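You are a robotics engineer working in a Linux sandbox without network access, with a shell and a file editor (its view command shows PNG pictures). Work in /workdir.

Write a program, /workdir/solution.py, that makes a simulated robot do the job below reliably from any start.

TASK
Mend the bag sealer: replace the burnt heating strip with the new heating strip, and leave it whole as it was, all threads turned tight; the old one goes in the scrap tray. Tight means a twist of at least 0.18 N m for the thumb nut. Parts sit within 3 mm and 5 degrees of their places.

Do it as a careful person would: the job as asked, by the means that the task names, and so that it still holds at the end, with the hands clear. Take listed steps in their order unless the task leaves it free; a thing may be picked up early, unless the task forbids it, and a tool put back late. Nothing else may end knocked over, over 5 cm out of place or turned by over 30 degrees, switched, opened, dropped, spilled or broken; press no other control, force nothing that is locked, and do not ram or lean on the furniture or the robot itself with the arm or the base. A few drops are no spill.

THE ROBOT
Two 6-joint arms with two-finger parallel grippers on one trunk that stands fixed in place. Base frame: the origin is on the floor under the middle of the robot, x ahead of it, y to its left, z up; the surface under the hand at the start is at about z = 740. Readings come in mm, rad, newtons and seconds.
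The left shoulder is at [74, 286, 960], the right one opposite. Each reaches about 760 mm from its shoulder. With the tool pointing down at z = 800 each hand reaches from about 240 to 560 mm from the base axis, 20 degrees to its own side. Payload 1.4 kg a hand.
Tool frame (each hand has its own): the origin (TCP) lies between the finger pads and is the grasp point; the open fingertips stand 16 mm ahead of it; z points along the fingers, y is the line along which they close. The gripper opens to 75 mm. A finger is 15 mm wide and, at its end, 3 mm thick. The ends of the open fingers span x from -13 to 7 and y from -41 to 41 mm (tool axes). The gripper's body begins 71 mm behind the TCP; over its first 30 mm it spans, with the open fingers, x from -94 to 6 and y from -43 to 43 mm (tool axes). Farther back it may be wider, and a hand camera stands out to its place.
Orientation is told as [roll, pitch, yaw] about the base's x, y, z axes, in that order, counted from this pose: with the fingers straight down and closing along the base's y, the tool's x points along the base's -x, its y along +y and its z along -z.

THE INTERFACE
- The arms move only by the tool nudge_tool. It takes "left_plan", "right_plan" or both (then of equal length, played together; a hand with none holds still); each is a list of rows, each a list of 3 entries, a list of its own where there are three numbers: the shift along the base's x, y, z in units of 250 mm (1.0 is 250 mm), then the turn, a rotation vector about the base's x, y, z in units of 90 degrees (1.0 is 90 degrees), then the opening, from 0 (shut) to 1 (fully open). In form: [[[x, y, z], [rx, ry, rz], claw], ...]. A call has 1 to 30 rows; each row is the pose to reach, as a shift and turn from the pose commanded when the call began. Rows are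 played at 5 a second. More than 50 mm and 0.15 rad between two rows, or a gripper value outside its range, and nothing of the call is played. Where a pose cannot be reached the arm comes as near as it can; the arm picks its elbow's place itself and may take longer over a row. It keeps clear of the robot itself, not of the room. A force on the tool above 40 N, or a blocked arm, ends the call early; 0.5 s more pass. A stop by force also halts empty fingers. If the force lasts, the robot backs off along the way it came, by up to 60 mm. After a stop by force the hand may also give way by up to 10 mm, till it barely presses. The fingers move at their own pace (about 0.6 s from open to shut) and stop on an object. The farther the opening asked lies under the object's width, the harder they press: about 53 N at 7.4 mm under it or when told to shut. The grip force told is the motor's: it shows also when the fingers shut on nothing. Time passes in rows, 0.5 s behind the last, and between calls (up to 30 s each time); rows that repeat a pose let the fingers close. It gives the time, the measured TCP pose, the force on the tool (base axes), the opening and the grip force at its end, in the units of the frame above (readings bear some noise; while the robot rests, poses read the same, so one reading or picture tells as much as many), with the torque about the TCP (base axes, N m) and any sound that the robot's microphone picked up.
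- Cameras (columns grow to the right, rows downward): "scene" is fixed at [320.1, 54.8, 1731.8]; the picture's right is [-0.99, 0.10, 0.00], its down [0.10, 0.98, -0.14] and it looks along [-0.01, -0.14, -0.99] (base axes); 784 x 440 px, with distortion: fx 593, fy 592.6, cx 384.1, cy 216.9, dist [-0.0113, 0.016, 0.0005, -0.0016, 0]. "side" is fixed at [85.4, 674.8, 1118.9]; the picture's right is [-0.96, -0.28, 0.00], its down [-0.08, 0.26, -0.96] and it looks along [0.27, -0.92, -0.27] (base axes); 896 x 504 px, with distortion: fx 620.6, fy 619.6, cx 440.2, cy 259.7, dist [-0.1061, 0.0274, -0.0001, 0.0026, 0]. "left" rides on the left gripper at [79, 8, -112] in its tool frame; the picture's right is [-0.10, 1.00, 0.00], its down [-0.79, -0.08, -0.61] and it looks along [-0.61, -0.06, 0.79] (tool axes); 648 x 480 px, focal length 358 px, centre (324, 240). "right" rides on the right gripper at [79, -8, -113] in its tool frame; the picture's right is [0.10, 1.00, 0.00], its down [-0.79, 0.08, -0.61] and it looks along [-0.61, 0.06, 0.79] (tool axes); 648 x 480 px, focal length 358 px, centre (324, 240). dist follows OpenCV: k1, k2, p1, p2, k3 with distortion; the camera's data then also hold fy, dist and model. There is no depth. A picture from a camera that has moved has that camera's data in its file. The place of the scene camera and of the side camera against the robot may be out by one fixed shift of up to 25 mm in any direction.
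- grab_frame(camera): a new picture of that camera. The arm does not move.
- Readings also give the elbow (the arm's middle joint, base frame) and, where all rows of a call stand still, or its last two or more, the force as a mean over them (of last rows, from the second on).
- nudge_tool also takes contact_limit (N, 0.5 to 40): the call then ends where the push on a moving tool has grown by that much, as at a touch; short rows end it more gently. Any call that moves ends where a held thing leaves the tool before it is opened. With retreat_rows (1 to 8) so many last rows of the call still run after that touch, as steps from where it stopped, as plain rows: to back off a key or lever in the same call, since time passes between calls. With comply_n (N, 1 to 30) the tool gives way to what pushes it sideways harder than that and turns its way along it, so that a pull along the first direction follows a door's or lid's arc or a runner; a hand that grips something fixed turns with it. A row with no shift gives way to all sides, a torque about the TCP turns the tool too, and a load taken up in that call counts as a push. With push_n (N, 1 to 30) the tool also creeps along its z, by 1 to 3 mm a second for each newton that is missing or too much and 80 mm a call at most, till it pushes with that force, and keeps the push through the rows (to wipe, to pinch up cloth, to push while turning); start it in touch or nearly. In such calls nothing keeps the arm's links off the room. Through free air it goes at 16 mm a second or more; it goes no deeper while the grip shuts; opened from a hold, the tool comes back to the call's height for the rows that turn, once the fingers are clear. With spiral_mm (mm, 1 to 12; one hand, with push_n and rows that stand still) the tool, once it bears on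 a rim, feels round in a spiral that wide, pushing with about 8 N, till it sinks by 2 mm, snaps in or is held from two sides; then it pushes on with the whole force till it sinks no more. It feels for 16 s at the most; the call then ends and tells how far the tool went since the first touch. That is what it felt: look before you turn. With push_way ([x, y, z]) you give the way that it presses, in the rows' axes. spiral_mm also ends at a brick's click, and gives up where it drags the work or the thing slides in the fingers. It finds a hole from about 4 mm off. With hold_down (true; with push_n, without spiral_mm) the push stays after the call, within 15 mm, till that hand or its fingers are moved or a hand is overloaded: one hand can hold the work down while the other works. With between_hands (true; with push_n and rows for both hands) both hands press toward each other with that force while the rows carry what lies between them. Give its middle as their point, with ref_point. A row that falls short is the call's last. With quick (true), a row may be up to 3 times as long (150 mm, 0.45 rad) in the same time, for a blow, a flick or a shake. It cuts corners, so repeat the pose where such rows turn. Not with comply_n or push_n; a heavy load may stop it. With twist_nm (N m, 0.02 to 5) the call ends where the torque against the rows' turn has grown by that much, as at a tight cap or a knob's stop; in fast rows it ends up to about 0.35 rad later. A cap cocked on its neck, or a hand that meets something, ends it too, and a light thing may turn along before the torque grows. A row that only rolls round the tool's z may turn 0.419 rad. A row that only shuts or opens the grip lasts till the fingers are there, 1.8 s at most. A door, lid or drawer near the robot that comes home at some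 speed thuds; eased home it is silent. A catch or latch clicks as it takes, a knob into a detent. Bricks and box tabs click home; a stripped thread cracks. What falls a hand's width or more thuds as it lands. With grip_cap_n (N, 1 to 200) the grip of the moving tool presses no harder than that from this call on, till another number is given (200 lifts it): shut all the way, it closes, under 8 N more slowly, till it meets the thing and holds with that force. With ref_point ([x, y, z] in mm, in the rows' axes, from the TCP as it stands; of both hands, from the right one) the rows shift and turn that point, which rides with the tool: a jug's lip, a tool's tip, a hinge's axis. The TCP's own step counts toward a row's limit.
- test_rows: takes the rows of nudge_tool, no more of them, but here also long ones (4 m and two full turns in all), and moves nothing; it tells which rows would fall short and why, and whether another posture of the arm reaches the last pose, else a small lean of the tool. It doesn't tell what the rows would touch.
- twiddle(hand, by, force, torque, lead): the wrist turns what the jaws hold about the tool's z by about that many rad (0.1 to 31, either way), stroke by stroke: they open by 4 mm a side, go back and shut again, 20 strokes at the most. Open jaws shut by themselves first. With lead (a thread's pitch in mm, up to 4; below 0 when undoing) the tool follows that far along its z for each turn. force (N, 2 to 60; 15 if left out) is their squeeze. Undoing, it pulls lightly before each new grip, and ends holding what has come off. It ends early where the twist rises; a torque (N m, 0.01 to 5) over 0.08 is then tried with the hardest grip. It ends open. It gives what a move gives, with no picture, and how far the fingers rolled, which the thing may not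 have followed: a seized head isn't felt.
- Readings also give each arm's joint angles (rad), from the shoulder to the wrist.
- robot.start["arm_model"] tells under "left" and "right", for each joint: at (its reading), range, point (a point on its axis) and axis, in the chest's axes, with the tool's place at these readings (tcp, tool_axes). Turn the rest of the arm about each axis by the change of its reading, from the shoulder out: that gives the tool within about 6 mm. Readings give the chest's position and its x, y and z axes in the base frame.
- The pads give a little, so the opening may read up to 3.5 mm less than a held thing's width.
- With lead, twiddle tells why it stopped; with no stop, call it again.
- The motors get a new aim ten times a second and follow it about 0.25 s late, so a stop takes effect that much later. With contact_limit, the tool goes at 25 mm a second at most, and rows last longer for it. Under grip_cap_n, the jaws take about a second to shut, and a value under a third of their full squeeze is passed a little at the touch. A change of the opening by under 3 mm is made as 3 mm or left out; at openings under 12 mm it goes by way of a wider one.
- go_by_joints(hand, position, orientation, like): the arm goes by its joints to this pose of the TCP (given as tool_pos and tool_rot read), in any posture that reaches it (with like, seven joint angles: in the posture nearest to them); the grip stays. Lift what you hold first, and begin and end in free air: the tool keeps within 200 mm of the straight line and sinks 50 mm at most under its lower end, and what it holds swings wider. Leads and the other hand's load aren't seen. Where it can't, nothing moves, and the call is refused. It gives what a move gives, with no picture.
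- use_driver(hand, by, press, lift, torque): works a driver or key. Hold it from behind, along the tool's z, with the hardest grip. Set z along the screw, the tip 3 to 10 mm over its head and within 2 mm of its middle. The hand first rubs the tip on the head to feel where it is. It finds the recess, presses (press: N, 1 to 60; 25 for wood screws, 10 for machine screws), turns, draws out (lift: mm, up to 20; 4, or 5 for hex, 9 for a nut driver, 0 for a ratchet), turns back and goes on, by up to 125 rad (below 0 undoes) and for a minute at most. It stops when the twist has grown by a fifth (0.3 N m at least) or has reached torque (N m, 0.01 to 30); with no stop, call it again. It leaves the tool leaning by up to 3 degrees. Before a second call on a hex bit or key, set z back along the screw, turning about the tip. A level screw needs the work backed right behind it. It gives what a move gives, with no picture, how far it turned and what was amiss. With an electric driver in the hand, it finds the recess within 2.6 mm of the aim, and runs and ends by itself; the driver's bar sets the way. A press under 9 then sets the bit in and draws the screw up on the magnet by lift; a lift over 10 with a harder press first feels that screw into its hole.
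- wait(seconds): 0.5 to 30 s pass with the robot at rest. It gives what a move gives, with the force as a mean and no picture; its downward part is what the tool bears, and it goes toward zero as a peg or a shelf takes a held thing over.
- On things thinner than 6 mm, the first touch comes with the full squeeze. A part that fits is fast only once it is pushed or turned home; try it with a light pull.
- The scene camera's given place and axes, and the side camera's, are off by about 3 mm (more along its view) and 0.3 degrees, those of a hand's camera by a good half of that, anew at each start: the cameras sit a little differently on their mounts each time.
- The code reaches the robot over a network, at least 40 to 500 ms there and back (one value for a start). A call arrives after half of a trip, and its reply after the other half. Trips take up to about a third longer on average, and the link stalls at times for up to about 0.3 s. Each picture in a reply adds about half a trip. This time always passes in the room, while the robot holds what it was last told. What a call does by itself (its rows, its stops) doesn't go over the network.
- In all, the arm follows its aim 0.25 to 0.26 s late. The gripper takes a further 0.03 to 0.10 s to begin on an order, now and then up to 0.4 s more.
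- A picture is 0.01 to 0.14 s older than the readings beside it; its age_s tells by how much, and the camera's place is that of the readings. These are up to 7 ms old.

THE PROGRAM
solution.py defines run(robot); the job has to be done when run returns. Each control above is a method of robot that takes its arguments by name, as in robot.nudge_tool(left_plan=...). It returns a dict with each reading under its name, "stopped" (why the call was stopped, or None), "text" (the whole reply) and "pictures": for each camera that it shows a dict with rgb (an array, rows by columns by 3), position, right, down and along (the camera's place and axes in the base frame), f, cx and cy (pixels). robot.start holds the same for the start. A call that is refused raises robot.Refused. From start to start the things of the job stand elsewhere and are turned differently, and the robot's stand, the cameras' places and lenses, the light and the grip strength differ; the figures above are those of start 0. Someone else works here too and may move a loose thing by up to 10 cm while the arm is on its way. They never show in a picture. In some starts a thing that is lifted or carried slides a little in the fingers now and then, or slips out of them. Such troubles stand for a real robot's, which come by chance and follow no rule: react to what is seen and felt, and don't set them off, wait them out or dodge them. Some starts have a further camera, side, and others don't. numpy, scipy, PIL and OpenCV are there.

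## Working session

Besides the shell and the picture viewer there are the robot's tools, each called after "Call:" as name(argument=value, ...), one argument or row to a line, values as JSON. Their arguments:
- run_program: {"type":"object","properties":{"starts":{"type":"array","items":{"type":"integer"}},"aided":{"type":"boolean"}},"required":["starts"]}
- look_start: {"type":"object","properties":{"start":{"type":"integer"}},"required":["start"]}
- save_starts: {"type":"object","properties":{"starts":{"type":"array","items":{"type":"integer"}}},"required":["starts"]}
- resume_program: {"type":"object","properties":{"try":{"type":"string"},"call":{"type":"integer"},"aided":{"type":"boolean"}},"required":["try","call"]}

Start 0 reads:
time: 0.0
left_tool_pos: [271.3, 34.6, 998.9]
left_tool_rot: [0.005, -0.002, 0.0]
left_force: [-0.5, -0.5, -0.7]
left_moment: [-0.01, 0.01, 0.06]
left_grip_width: 74.9
left_finger_force: 0.0
left_joint angles: [0.808, 0.386, 0.0, 1.286, 1.473, 1.576, 0.806]
left_elbow: [141.9, 214.2, 1205.1]
right_tool_pos: [329.9, -218.1, 999.4]
right_tool_rot: [-0.002, -0.002, -0.004]
right_force: [-0.3, 0.7, 0.0]
right_moment: [-0.01, 0.0, 0.01]
right_grip_width: 74.9
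right_finger_force: 0.1
right_joint angles: [0.255, 0.201, 0.0, 1.525, 1.414, 1.573, 0.258]
right_elbow: [130.0, -282.1, 1219.1]
chest position: [-0.1, -0.0, 960.1]
chest axes: [[1.0, 0.0, 0.0], [0.0, 1.0, 0.0], [0.0, 0.0, 1.0]]
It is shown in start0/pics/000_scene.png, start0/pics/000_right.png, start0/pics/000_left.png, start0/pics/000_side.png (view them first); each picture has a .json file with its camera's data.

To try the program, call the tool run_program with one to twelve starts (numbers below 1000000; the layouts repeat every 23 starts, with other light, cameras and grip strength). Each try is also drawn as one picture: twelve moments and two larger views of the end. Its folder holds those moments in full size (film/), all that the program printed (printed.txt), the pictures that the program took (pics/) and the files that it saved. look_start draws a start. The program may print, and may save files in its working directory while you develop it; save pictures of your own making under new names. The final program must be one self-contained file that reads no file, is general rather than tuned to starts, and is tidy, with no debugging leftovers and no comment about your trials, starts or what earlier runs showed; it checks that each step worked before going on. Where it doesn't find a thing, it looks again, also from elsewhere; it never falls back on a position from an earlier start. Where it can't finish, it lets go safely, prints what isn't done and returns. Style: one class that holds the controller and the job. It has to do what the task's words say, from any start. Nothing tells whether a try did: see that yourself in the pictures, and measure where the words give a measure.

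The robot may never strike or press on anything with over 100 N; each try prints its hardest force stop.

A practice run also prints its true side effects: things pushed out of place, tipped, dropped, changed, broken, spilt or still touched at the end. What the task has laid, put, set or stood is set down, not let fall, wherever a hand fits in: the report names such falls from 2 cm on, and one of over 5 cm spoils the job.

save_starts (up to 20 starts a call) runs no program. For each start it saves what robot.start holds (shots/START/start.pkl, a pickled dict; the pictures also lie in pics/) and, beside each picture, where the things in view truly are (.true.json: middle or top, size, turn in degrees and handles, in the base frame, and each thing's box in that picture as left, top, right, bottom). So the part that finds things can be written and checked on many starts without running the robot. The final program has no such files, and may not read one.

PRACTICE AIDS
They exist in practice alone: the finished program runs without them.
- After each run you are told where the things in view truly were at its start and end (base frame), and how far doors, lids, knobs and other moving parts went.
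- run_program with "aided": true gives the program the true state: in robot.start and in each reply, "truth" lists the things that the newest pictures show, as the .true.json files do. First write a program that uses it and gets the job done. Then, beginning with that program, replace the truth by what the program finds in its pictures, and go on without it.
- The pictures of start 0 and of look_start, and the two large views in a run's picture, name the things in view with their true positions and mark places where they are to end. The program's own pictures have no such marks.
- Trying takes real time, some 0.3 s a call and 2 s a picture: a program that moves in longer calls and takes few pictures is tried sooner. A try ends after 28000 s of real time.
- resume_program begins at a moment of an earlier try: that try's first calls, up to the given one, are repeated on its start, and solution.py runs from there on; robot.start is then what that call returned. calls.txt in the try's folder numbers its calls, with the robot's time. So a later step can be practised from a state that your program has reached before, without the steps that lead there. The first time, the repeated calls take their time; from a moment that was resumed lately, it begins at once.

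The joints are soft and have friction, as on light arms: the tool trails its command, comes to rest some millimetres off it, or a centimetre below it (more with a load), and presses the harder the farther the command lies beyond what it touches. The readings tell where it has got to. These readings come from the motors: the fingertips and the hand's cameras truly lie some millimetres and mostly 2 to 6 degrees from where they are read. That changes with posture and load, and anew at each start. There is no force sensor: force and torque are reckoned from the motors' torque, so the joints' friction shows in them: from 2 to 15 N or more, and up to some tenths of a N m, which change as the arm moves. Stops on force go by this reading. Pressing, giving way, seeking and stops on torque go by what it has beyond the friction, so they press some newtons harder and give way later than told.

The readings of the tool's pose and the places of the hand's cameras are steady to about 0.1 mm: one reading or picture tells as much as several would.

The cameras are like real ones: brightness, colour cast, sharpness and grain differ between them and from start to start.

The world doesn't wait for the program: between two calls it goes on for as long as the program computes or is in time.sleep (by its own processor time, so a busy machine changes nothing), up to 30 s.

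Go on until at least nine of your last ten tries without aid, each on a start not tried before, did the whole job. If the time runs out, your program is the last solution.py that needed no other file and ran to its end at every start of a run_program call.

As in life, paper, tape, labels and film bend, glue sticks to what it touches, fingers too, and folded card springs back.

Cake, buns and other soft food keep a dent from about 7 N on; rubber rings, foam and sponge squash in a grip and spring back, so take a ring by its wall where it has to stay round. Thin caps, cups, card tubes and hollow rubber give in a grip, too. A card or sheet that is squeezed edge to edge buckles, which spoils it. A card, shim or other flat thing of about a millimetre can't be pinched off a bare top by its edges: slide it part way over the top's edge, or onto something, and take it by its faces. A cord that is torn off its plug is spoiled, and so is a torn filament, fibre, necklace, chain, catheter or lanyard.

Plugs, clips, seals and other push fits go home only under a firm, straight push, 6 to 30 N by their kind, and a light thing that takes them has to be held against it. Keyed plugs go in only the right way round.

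```bash
cd /workdir; ls -laR . | head -50; cat start0/pics/*.json; nproc; free -g
```

```text
.:
total 16
drwxr-xr-x  4 agent agent 4096 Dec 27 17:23 .
drwxr-xr-x 22 root  root  4096 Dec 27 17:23 ..
drwxr-xr-x  2 agent agent 4096 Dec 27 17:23 pics
drwxr-xr-x  3 agent agent 4096 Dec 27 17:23 start0

./pics:
total 8
drwxr-xr-x 2 agent agent 4096 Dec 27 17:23 .
drwxr-xr-x 4 agent agent 4096 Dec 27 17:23 ..

./start0:
total 12
drwxr-xr-x 3 agent agent 4096 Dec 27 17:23 .
drwxr-xr-x 4 agent agent 4096 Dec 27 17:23 ..
drwxr-xr-x 2 agent agent 4096 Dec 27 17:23 pics

./start0/pics:
total 2000
drwxr-xr-x 2 agent agent   4096 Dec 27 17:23 .
drwxr-xr-x 3 agent agent   4096 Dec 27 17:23 ..
-rw-r--r-- 1 agent agent    195 Jan  1  1970 000_left.json
-rw-r--r-- 1 agent agent 424752 Jan  1  1970 000_left.png
-rw-r--r-- 1 agent agent    196 Jan  1  1970 000_right.json
-rw-r--r-- 1 agent agent 485445 Jan  1  1970 000_right.png
-rw-r--r-- 1 agent agent    271 Jan  1  1970 000_scene.json
-rw-r--r-- 1 agent agent 451146 Jan  1  1970 000_scene.png
-rw-r--r-- 1 agent agent    275 Jan  1  1970 000_side.json
-rw-r--r-- 1 agent agent 651998 Jan  1  1970 000_side.png
{"position": [191.9, 41.0, 1111.5], "right": [0.0979, 0.9952, 0.0062], "down": [0.7864, -0.0811, 0.6124], "along": [0.6099, -0.055, -0.7905], "f": 358.2, "cx": 324.0, "cy": 240.0, "age_s": 0.087}{"position": [250.9, -224.9, 1111.6], "right": [-0.0943, 0.9956, -0.0013], "down": [0.7868, 0.0753, 0.6126], "along": [0.61, 0.0567, -0.7904], "f": 358.2, "cx": 324.0, "cy": 240.0, "age_s": 0.098}{"position": [320.1, 54.8, 1731.8], "right": [-0.9948, 0.102, 0.0], "down": [0.101, 0.9845, -0.1435], "along": [-0.0146, -0.1427, -0.9897], "f": 593.0, "cx": 384.1, "cy": 216.9, "fy": 592.6, "dist": [-0.0113, 0.016, 0.0005, -0.0016, 0], "model": "radial",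 "age_s": 0.104}{"position": [85.4, 674.8, 1118.9], "right": [-0.9588, -0.2841, 0.0], "down": [-0.0763, 0.2574, -0.9633], "along": [0.2737, -0.9236, -0.2685], "f": 620.6, "cx": 440.2, "cy": 259.7, "fy": 619.6, "dist": [-0.1061, 0.0274, -0.0001, 0.0026, 0], "model": "radial", "age_s": 0.094}2
               total        used        free      shared  buff/cache   available
Mem:               3           0           3           0           0           3
Swap:              0           0           0
```

View /workdir/start0/pics/000_scene.png

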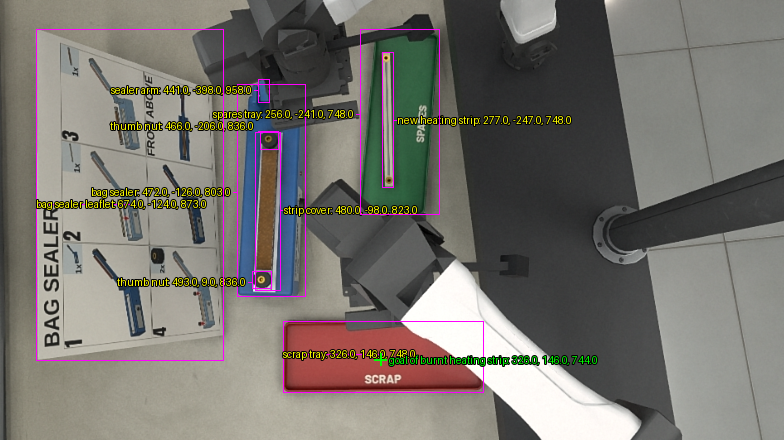

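View /workdir/start0/pics/000_right.png

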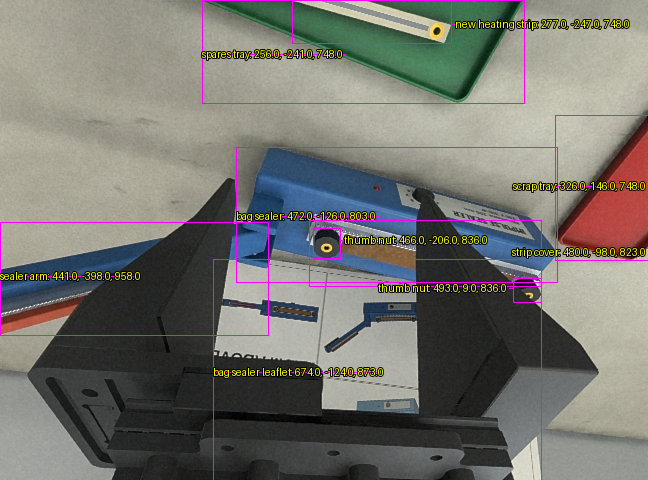

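View /workdir/start0/pics/000_left.png

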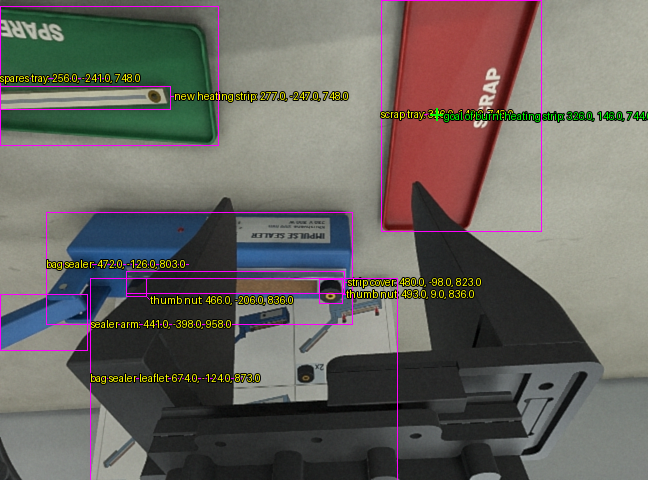

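View /workdir/start0/pics/000_side.png

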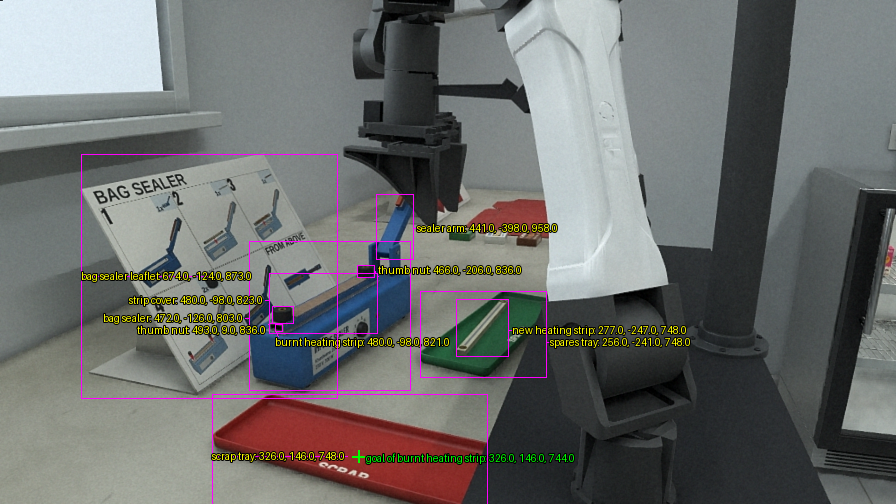

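Call:
save_starts(
  starts=[0,1,2,3,4,5,6,7,8,9,10,11],
)

```text
shots/0: start.pkl, pics/000_scene.true.json, pics/000_right.true.json, pics/000_left.true.json, pics/000_side.true.json
shots/1: start.pkl, pics/000_scene.true.json, pics/000_right.true.json, pics/000_left.true.json, pics/000_side.true.json
shots/2: start.pkl, pics/000_scene.true.json, pics/000_right.true.json, pics/000_left.true.json, pics/000_side.true.json
shots/3: start.pkl, pics/000_scene.true.json, pics/000_right.true.json, pics/000_left.true.json, pics/000_side.true.json
shots/4: start.pkl, pics/000_scene.true.json, pics/000_right.true.json, pics/000_left.true.json, pics/000_side.true.json
shots/5: start.pkl, pics/000_scene.true.json, pics/000_right.true.json, pics/000_left.true.json, pics/000_side.true.json
shots/6: start.pkl, pics/000_scene.true.json, pics/000_right.true.json, pics/000_left.true.json, pics/000_side.true.json
shots/7: start.pkl, pics/000_scene.true.json, pics/000_right.true.json, pics/000_left.true.json, pics/000_side.true.json
shots/8: start.pkl, pics/000_scene.true.json, pics/000_right.true.json, pics/000_left.true.json, pics/000_side.true.json
shots/9: start.pkl, pics/000_scene.true.json, pics/000_right.true.json, pics/000_left.true.json, pics/000_side.true.json
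shots/10: start.pkl, pics/000_scene.true.json, pics/000_right.true.json, pics/000_left.true.json, pics/000_side.true.json
shots/11: start.pkl, pics/000_scene.true.json, pics/000_right.true.json, pics/000_left.true.json, pics/000_side.true.json
```

Call:
save_starts(
  starts=[12,13,14,15,16,17,18,19,20,21,22],
)

```text
shots/12: start.pkl, pics/000_scene.true.json, pics/000_right.true.json, pics/000_left.true.json, pics/000_side.true.json
shots/13: start.pkl, pics/000_scene.true.json, pics/000_right.true.json, pics/000_left.true.json, pics/000_side.true.json
shots/14: start.pkl, pics/000_scene.true.json, pics/000_right.true.json, pics/000_left.true.json, pics/000_side.true.json
shots/15: start.pkl, pics/000_scene.true.json, pics/000_right.true.json, pics/000_left.true.json, pics/000_side.true.json
shots/16: start.pkl, pics/000_scene.true.json, pics/000_right.true.json, pics/000_left.true.json, pics/000_side.true.json
shots/17: start.pkl, pics/000_scene.true.json, pics/000_right.true.json, pics/000_left.true.json, pics/000_side.true.json
shots/18: start.pkl, pics/000_scene.true.json, pics/000_right.true.json, pics/000_left.true.json, pics/000_side.true.json
shots/19: start.pkl, pics/000_scene.true.json, pics/000_right.true.json, pics/000_left.true.json, pics/000_side.true.json
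shots/20: start.pkl, pics/000_scene.true.json, pics/000_right.true.json, pics/000_left.true.json, pics/000_side.true.json
shots/21: start.pkl, pics/000_scene.true.json, pics/000_right.true.json, pics/000_left.true.json, pics/000_side.true.json
shots/22: start.pkl, pics/000_scene.true.json, pics/000_right.true.json, pics/000_left.true.json, pics/000_side.true.json
```

```bash
cd /workdir; ls shots/0 shots/0/pics; cat shots/0/pics/000_scene.true.json; echo; cat shots/0/pics/000_side.true.json; python3 -c "
import pickle
d=pickle.load(open('shots/0/start.pkl','rb'))
for k,v in d.items():
    if k!='pictures': print(k,':',v)
for k,v in d['pictures'].items(): print(k,{a:(b if a!='rgb' else b.shape) for a,b in v.items()})
"; python3 -c "import cv2,scipy,numpy,sys;print(cv2.__version__,scipy.__version__,numpy.__version__,sys.version)"; pip list 2>/dev/null
```

```text
shots/0:
pics
start.pkl

shots/0/pics:
000_left.json
000_left.png
000_left.true.json
000_right.json
000_right.png
000_right.true.json
000_scene.json
000_scene.png
000_scene.true.json
000_side.json
000_side.png
000_side.true.json
{"time_s": 0.0, "things": [{"name": "bag sealer", "centre": [472.0, -126.0, 803.0], "size": [320.0, 93.0, 126.0], "yaw": -97.0, "tilt": 0, "foot_top_z": [740.0, 866.0], "box": [237, 84, 305, 296]}, {"name": "new heating strip", "centre": [277.0, -247.0, 748.0], "size": [236.0, 14.0, 9.0], "yaw": -95.0, "tilt": 0, "foot_top_z": [744.0, 753.0], "box": [382, 52, 393, 187]}, {"name": "strip cover", "centre": [480.0, -98.0, 823.0], "size": [246.0, 24.0, 11.0], "yaw": -97.0, "tilt": 0, "foot_top_z": [818.0, 829.0], "box": [255, 132, 280, 290]}, {"name": "thumb nut", "centre": [493.0, 9.0, 836.0], "size": [26.0, 26.0, 14.0], "yaw": -97.0, "tilt": 0, "foot_top_z": [829.0, 843.0], "box": [252, 271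, 271, 288]}, {"name": "thumb nut", "centre": [466.0, -206.0, 836.0], "size": [26.0, 26.0, 14.0], "yaw": -97.0, "tilt": 0, "foot_top_z": [829.0, 843.0], "box": [260, 131, 278, 149]}, {"name": "burnt heating strip", "centre": [480.0, -98.0, 821.0], "size": [236.0, 14.0, 9.0], "yaw": -97.0, "tilt": 0, "foot_top_z": [817.0, 826.0]}, {"name": "scrap tray", "top": [326.0, 146.0, 744.0], "size": [314.0, 104.0], "yaw": 174.0}, {"name": "sealer arm", "centre": [441.0, -398.0, 958.0], "moves": "turns", "axis": [0.99, -0.13, 0.0], "pivot": [458.0, -270.0, 854.0], "now": 140.0, "shut_open": [0.0, 140.0], "box": [258, 79, 269, 102]}, {"name": "spares tray", "centre": [256.0, -241.0, 748.0], "size": [320.0, 110.0, 16.0], "yaw": -101.0, "tilt": 0, "foot_top_z": [740.0, 756.0], "box": [360, 29, 439, 214]}, {"name": "scrap tray", "centre": [326.0, 146.0, 748.0], "size": [320.0, 110.0, 16.0], "yaw": 174.0, "tilt": 0, "foot_top_z": [740.0, 756.0], "box": [283, 321, 483, 392]}, {"name": "bag sealer leaflet", "centre": [674.0, -124.0, 873.0], "size": [420.0, 193.0, 265.0], "yaw": -91.0, "tilt": 0, "foot_top_z": [740.0, 1005.0], "box": [36, 29, 223, 360]}]}
{"time_s": 0.0, "things": [{"name": "bag sealer", "centre": [472.0, -126.0, 803.0], "size": [320.0, 93.0, 126.0], "yaw": -97.0, "tilt": 0, "foot_top_z": [740.0, 866.0], "box": [249, 241, 410, 390]}, {"name": "new heating strip", "centre": [277.0, -247.0, 748.0], "size": [236.0, 14.0, 9.0], "yaw": -95.0, "tilt": 0, "foot_top_z": [744.0, 753.0], "box": [456, 299, 508, 356]}, {"name": "strip cover", "centre": [480.0, -98.0, 823.0], "size": [246.0, 24.0, 11.0], "yaw": -97.0, "tilt": 0, "foot_top_z": [818.0, 829.0], "box": [269, 273, 377, 333]}, {"name": "thumb nut", "centre": [493.0, 9.0, 836.0], "size": [26.0, 26.0, 14.0], "yaw": -97.0, "tilt":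 0, "foot_top_z": [829.0, 843.0], "box": [272, 306, 293, 323]}, {"name": "thumb nut", "centre": [466.0, -206.0, 836.0], "size": [26.0, 26.0, 14.0], "yaw": -97.0, "tilt": 0, "foot_top_z": [829.0, 843.0], "box": [357, 265, 374, 277]}, {"name": "burnt heating strip", "centre": [480.0, -98.0, 821.0], "size": [236.0, 14.0, 9.0], "yaw": -97.0, "tilt": 0, "foot_top_z": [817.0, 826.0], "box": [275, 324, 282, 331]}, {"name": "scrap tray", "top": [326.0, 146.0, 744.0], "size": [314.0, 104.0], "yaw": 174.0}, {"name": "sealer arm", "centre": [441.0, -398.0, 958.0], "moves": "turns", "axis": [0.99, -0.13, 0.0], "pivot": [458.0, -270.0, 854.0], "now": 140.0, "shut_open": [0.0, 140.0], "box": [376, 194, 413, 259]}, {"name": "spares tray", "centre": [256.0, -241.0, 748.0], "size": [320.0, 110.0, 16.0], "yaw": -101.0, "tilt": 0, "foot_top_z": [740.0, 756.0], "box": [420, 291, 546, 377]}, {"name": "scrap tray", "centre": [326.0, 146.0, 748.0], "size": [320.0, 110.0, 16.0], "yaw": 174.0, "tilt": 0, "foot_top_z": [740.0, 756.0], "box": [212, 394, 487, 515]}, {"name": "bag sealer leaflet", "centre": [674.0, -124.0, 873.0], "size": [420.0, 193.0, 265.0], "yaw": -91.0, "tilt": 0, "foot_top_z": [740.0, 1005.0], "box": [81, 154, 337, 398]}]}stopped : None
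text : time: 0.0
left_tool_pos: [271.3, 34.6, 998.9]
left_tool_rot: [0.005, -0.002, 0.0]
left_force: [-0.5, -0.5, -0.7]
left_moment: [-0.01, 0.01, 0.06]
left_grip_width: 74.9
left_finger_force: 0.0
left_joint angles: [0.808, 0.386, 0.0, 1.286, 1.473, 1.576, 0.806]
left_elbow: [141.9, 214.2, 1205.1]
right_tool_pos: [329.9, -218.1, 999.4]
right_tool_rot: [-0.002, -0.002, -0.004]
right_force: [-0.3, 0.7, 0.0]
right_moment: [-0.01, 0.0, 0.01]
right_grip_width: 74.9
right_finger_force: 0.1
right_joint angles: [0.255, 0.201, 0.0, 1.525, 1.414, 1.573, 0.258]
right_elbow: [130.0, -282.1, 1219.1]
chest position: [-0.1, -0.0, 960.1]
chest axes: [[1.0, 0.0, 0.0], [0.0, 1.0, 0.0], [0.0, 0.0, 1.0]]
time : 0.0
left_tool_pos : [271.3, 34.6, 998.9]
left_tool_rot : [0.005, -0.002, 0.0]
left_force : [-0.5, -0.5, -0.7]
left_moment : [-0.01, 0.01, 0.06]
left_grip_width : 74.9
left_finger_force : 0.0
left_joint angles : [0.808, 0.386, 0.0, 1.286, 1.473, 1.576, 0.806]
left_elbow : [141.9, 214.2, 1205.1]
right_tool_pos : [329.9, -218.1, 999.4]
right_tool_rot : [-0.002, -0.002, -0.004]
right_force : [-0.3, 0.7, 0.0]
right_moment : [-0.01, 0.0, 0.01]
right_grip_width : 74.9
right_finger_force : 0.1
right_joint angles : [0.255, 0.201, 0.0, 1.525, 1.414, 1.573, 0.258]
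right_elbow : [130.0, -282.1, 1219.1]
chest position : [-0.1, -0.0, 960.1]
chest axes : [[1.0, 0.0, 0.0], [0.0, 1.0, 0.0], [0.0, 0.0, 1.0]]
arm_model : {'left': {'at': [0.80739, 0.38537, 0.0, 1.28701, 1.47236, 1.57551, 0.80687], 'range': [[-2.58309, 3.01942], [-1.53589, 2.05949], [0.0, 0.0], [0.03491, 3.05433], [-1.53589, 1.53589], [0.03491, 3.10669], [-2.05949, 2.05949]], 'point': [[60.0, 300.0, -40.9], [73.8, 285.5, 0.0], [73.8, 285.5, 0.0], [142.4, 213.8, 244.6], [315.1, 33.3, 279.5], [342.3, 5.0, 205.4], [315.0, 33.7, 170.2]], 'axis': [[0.0, 0.0, -1.0], [0.7225, 0.6914, 0.0], [0.0, 0.0, 0.0], [0.7225, 0.6914, 0.0], [0.7225, 0.6914, 0.0], [0.6914, -0.7225, -0.0031], [-0.0012, -0.0055, 1.0]], 'slides': [False, False, False, False, False, False, False], 'tcp': [271.2, 34.5, 39.1], 'tool_axes': [[-1.0, 0.0005, -0.0012], [0.0005, 1.0, 0.0055], [0.0012, 0.0055, -1.0]]}, 'right': {'at': [0.25552, 0.20106, 0.0, 1.52612, 1.41389, 1.57307, 0.25901], 'range': [[-2.58309, 3.01942], [-1.53589, 2.05949], [0.0, 0.0], [0.03491, 3.05433], [-1.53589, 1.53589], [0.03491, 3.10669], [-2.05949, 2.05949]], 'point': [[60.0, -300.0, -40.9], [79.3, -294.9, 0.0], [79.3, -294.9, 0.0], [130.3, -281.6, 258.7], [373.5, -218.1, 279.8], [411.8, -208.1, 205.8], [373.6, -218.2, 170.5]], 'axis': [[0.0, 0.0, 1.0], [-0.2528, 0.9675, 0.0], [0.0, 0.0, 0.0], [-0.2528, 0.9675, 0.0], [-0.2528, 0.9675, 0.0], [-0.9675, -0.2528, -0.0005], [0.001, -0.0021, -1.0]], 'slides': [False, False, False, False, False, False, False], 'tcp': [329.8, -218.3, 39.4], 'tool_axes': [[-1.0, 0.0034, -0.001], [0.0034, 1.0, -0.0021], [0.001, -0.0021, -1.0]]}}
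scene {'position': array([ 320.1,   54.8, 1731.8]), 'right': array([-0.9948,  0.102 ,  0.    ]), 'down': array([ 0.101 ,  0.9845, -0.1435]), 'along': array([-0.0146, -0.1427, -0.9897]), 'f': 593.0, 'cx': 384.1, 'cy': 216.9, 'fy': 592.6, 'dist': array([-0.0113,  0.016 ,  0.0005, -0.0016,  0.    ]), 'model': 'radial', 'age_s': 0.104, 'rgb': (440, 784, 3)}
right {'position': array([ 250.9, -224.9, 1111.6]), 'right': array([-0.0943,  0.9956, -0.0013]), 'down': array([0.7868, 0.0753, 0.6126]), 'along': array([ 0.61  ,  0.0567, -0.7904]), 'f': 358.2, 'cx': 324.0, 'cy': 240.0, 'age_s': 0.098, 'rgb': (480, 648, 3)}
left {'position': array([ 191.9,   41. , 1111.5]), 'right': array([0.0979, 0.9952, 0.0062]), 'down': array([ 0.7864, -0.0811,  0.6124]), 'along': array([ 0.6099, -0.055 , -0.7905]), 'f': 358.2, 'cx': 324.0, 'cy': 240.0, 'age_s': 0.087, 'rgb': (480, 648, 3)}
side {'position': array([  85.4,  674.8, 1118.9]), 'right': array([-0.9588, -0.2841,  0.    ]), 'down': array([-0.0763,  0.2574, -0.9633]), 'along': array([ 0.2737, -0.9236, -0.2685]), 'f': 620.6, 'cx': 440.2, 'cy': 259.7, 'fy': 619.6, 'dist': array([-1.061e-01,  2.740e-02, -1.000e-04,  2.600e-03,  0.000e+00]), 'model': 'radial', 'age_s': 0.094, 'rgb': (504, 896, 3)}
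4.12.0 1.16.1 2.3.5 3.13.15 (main, Aug  5 2026, 12:25:43) [GCC 15.3.0]
```

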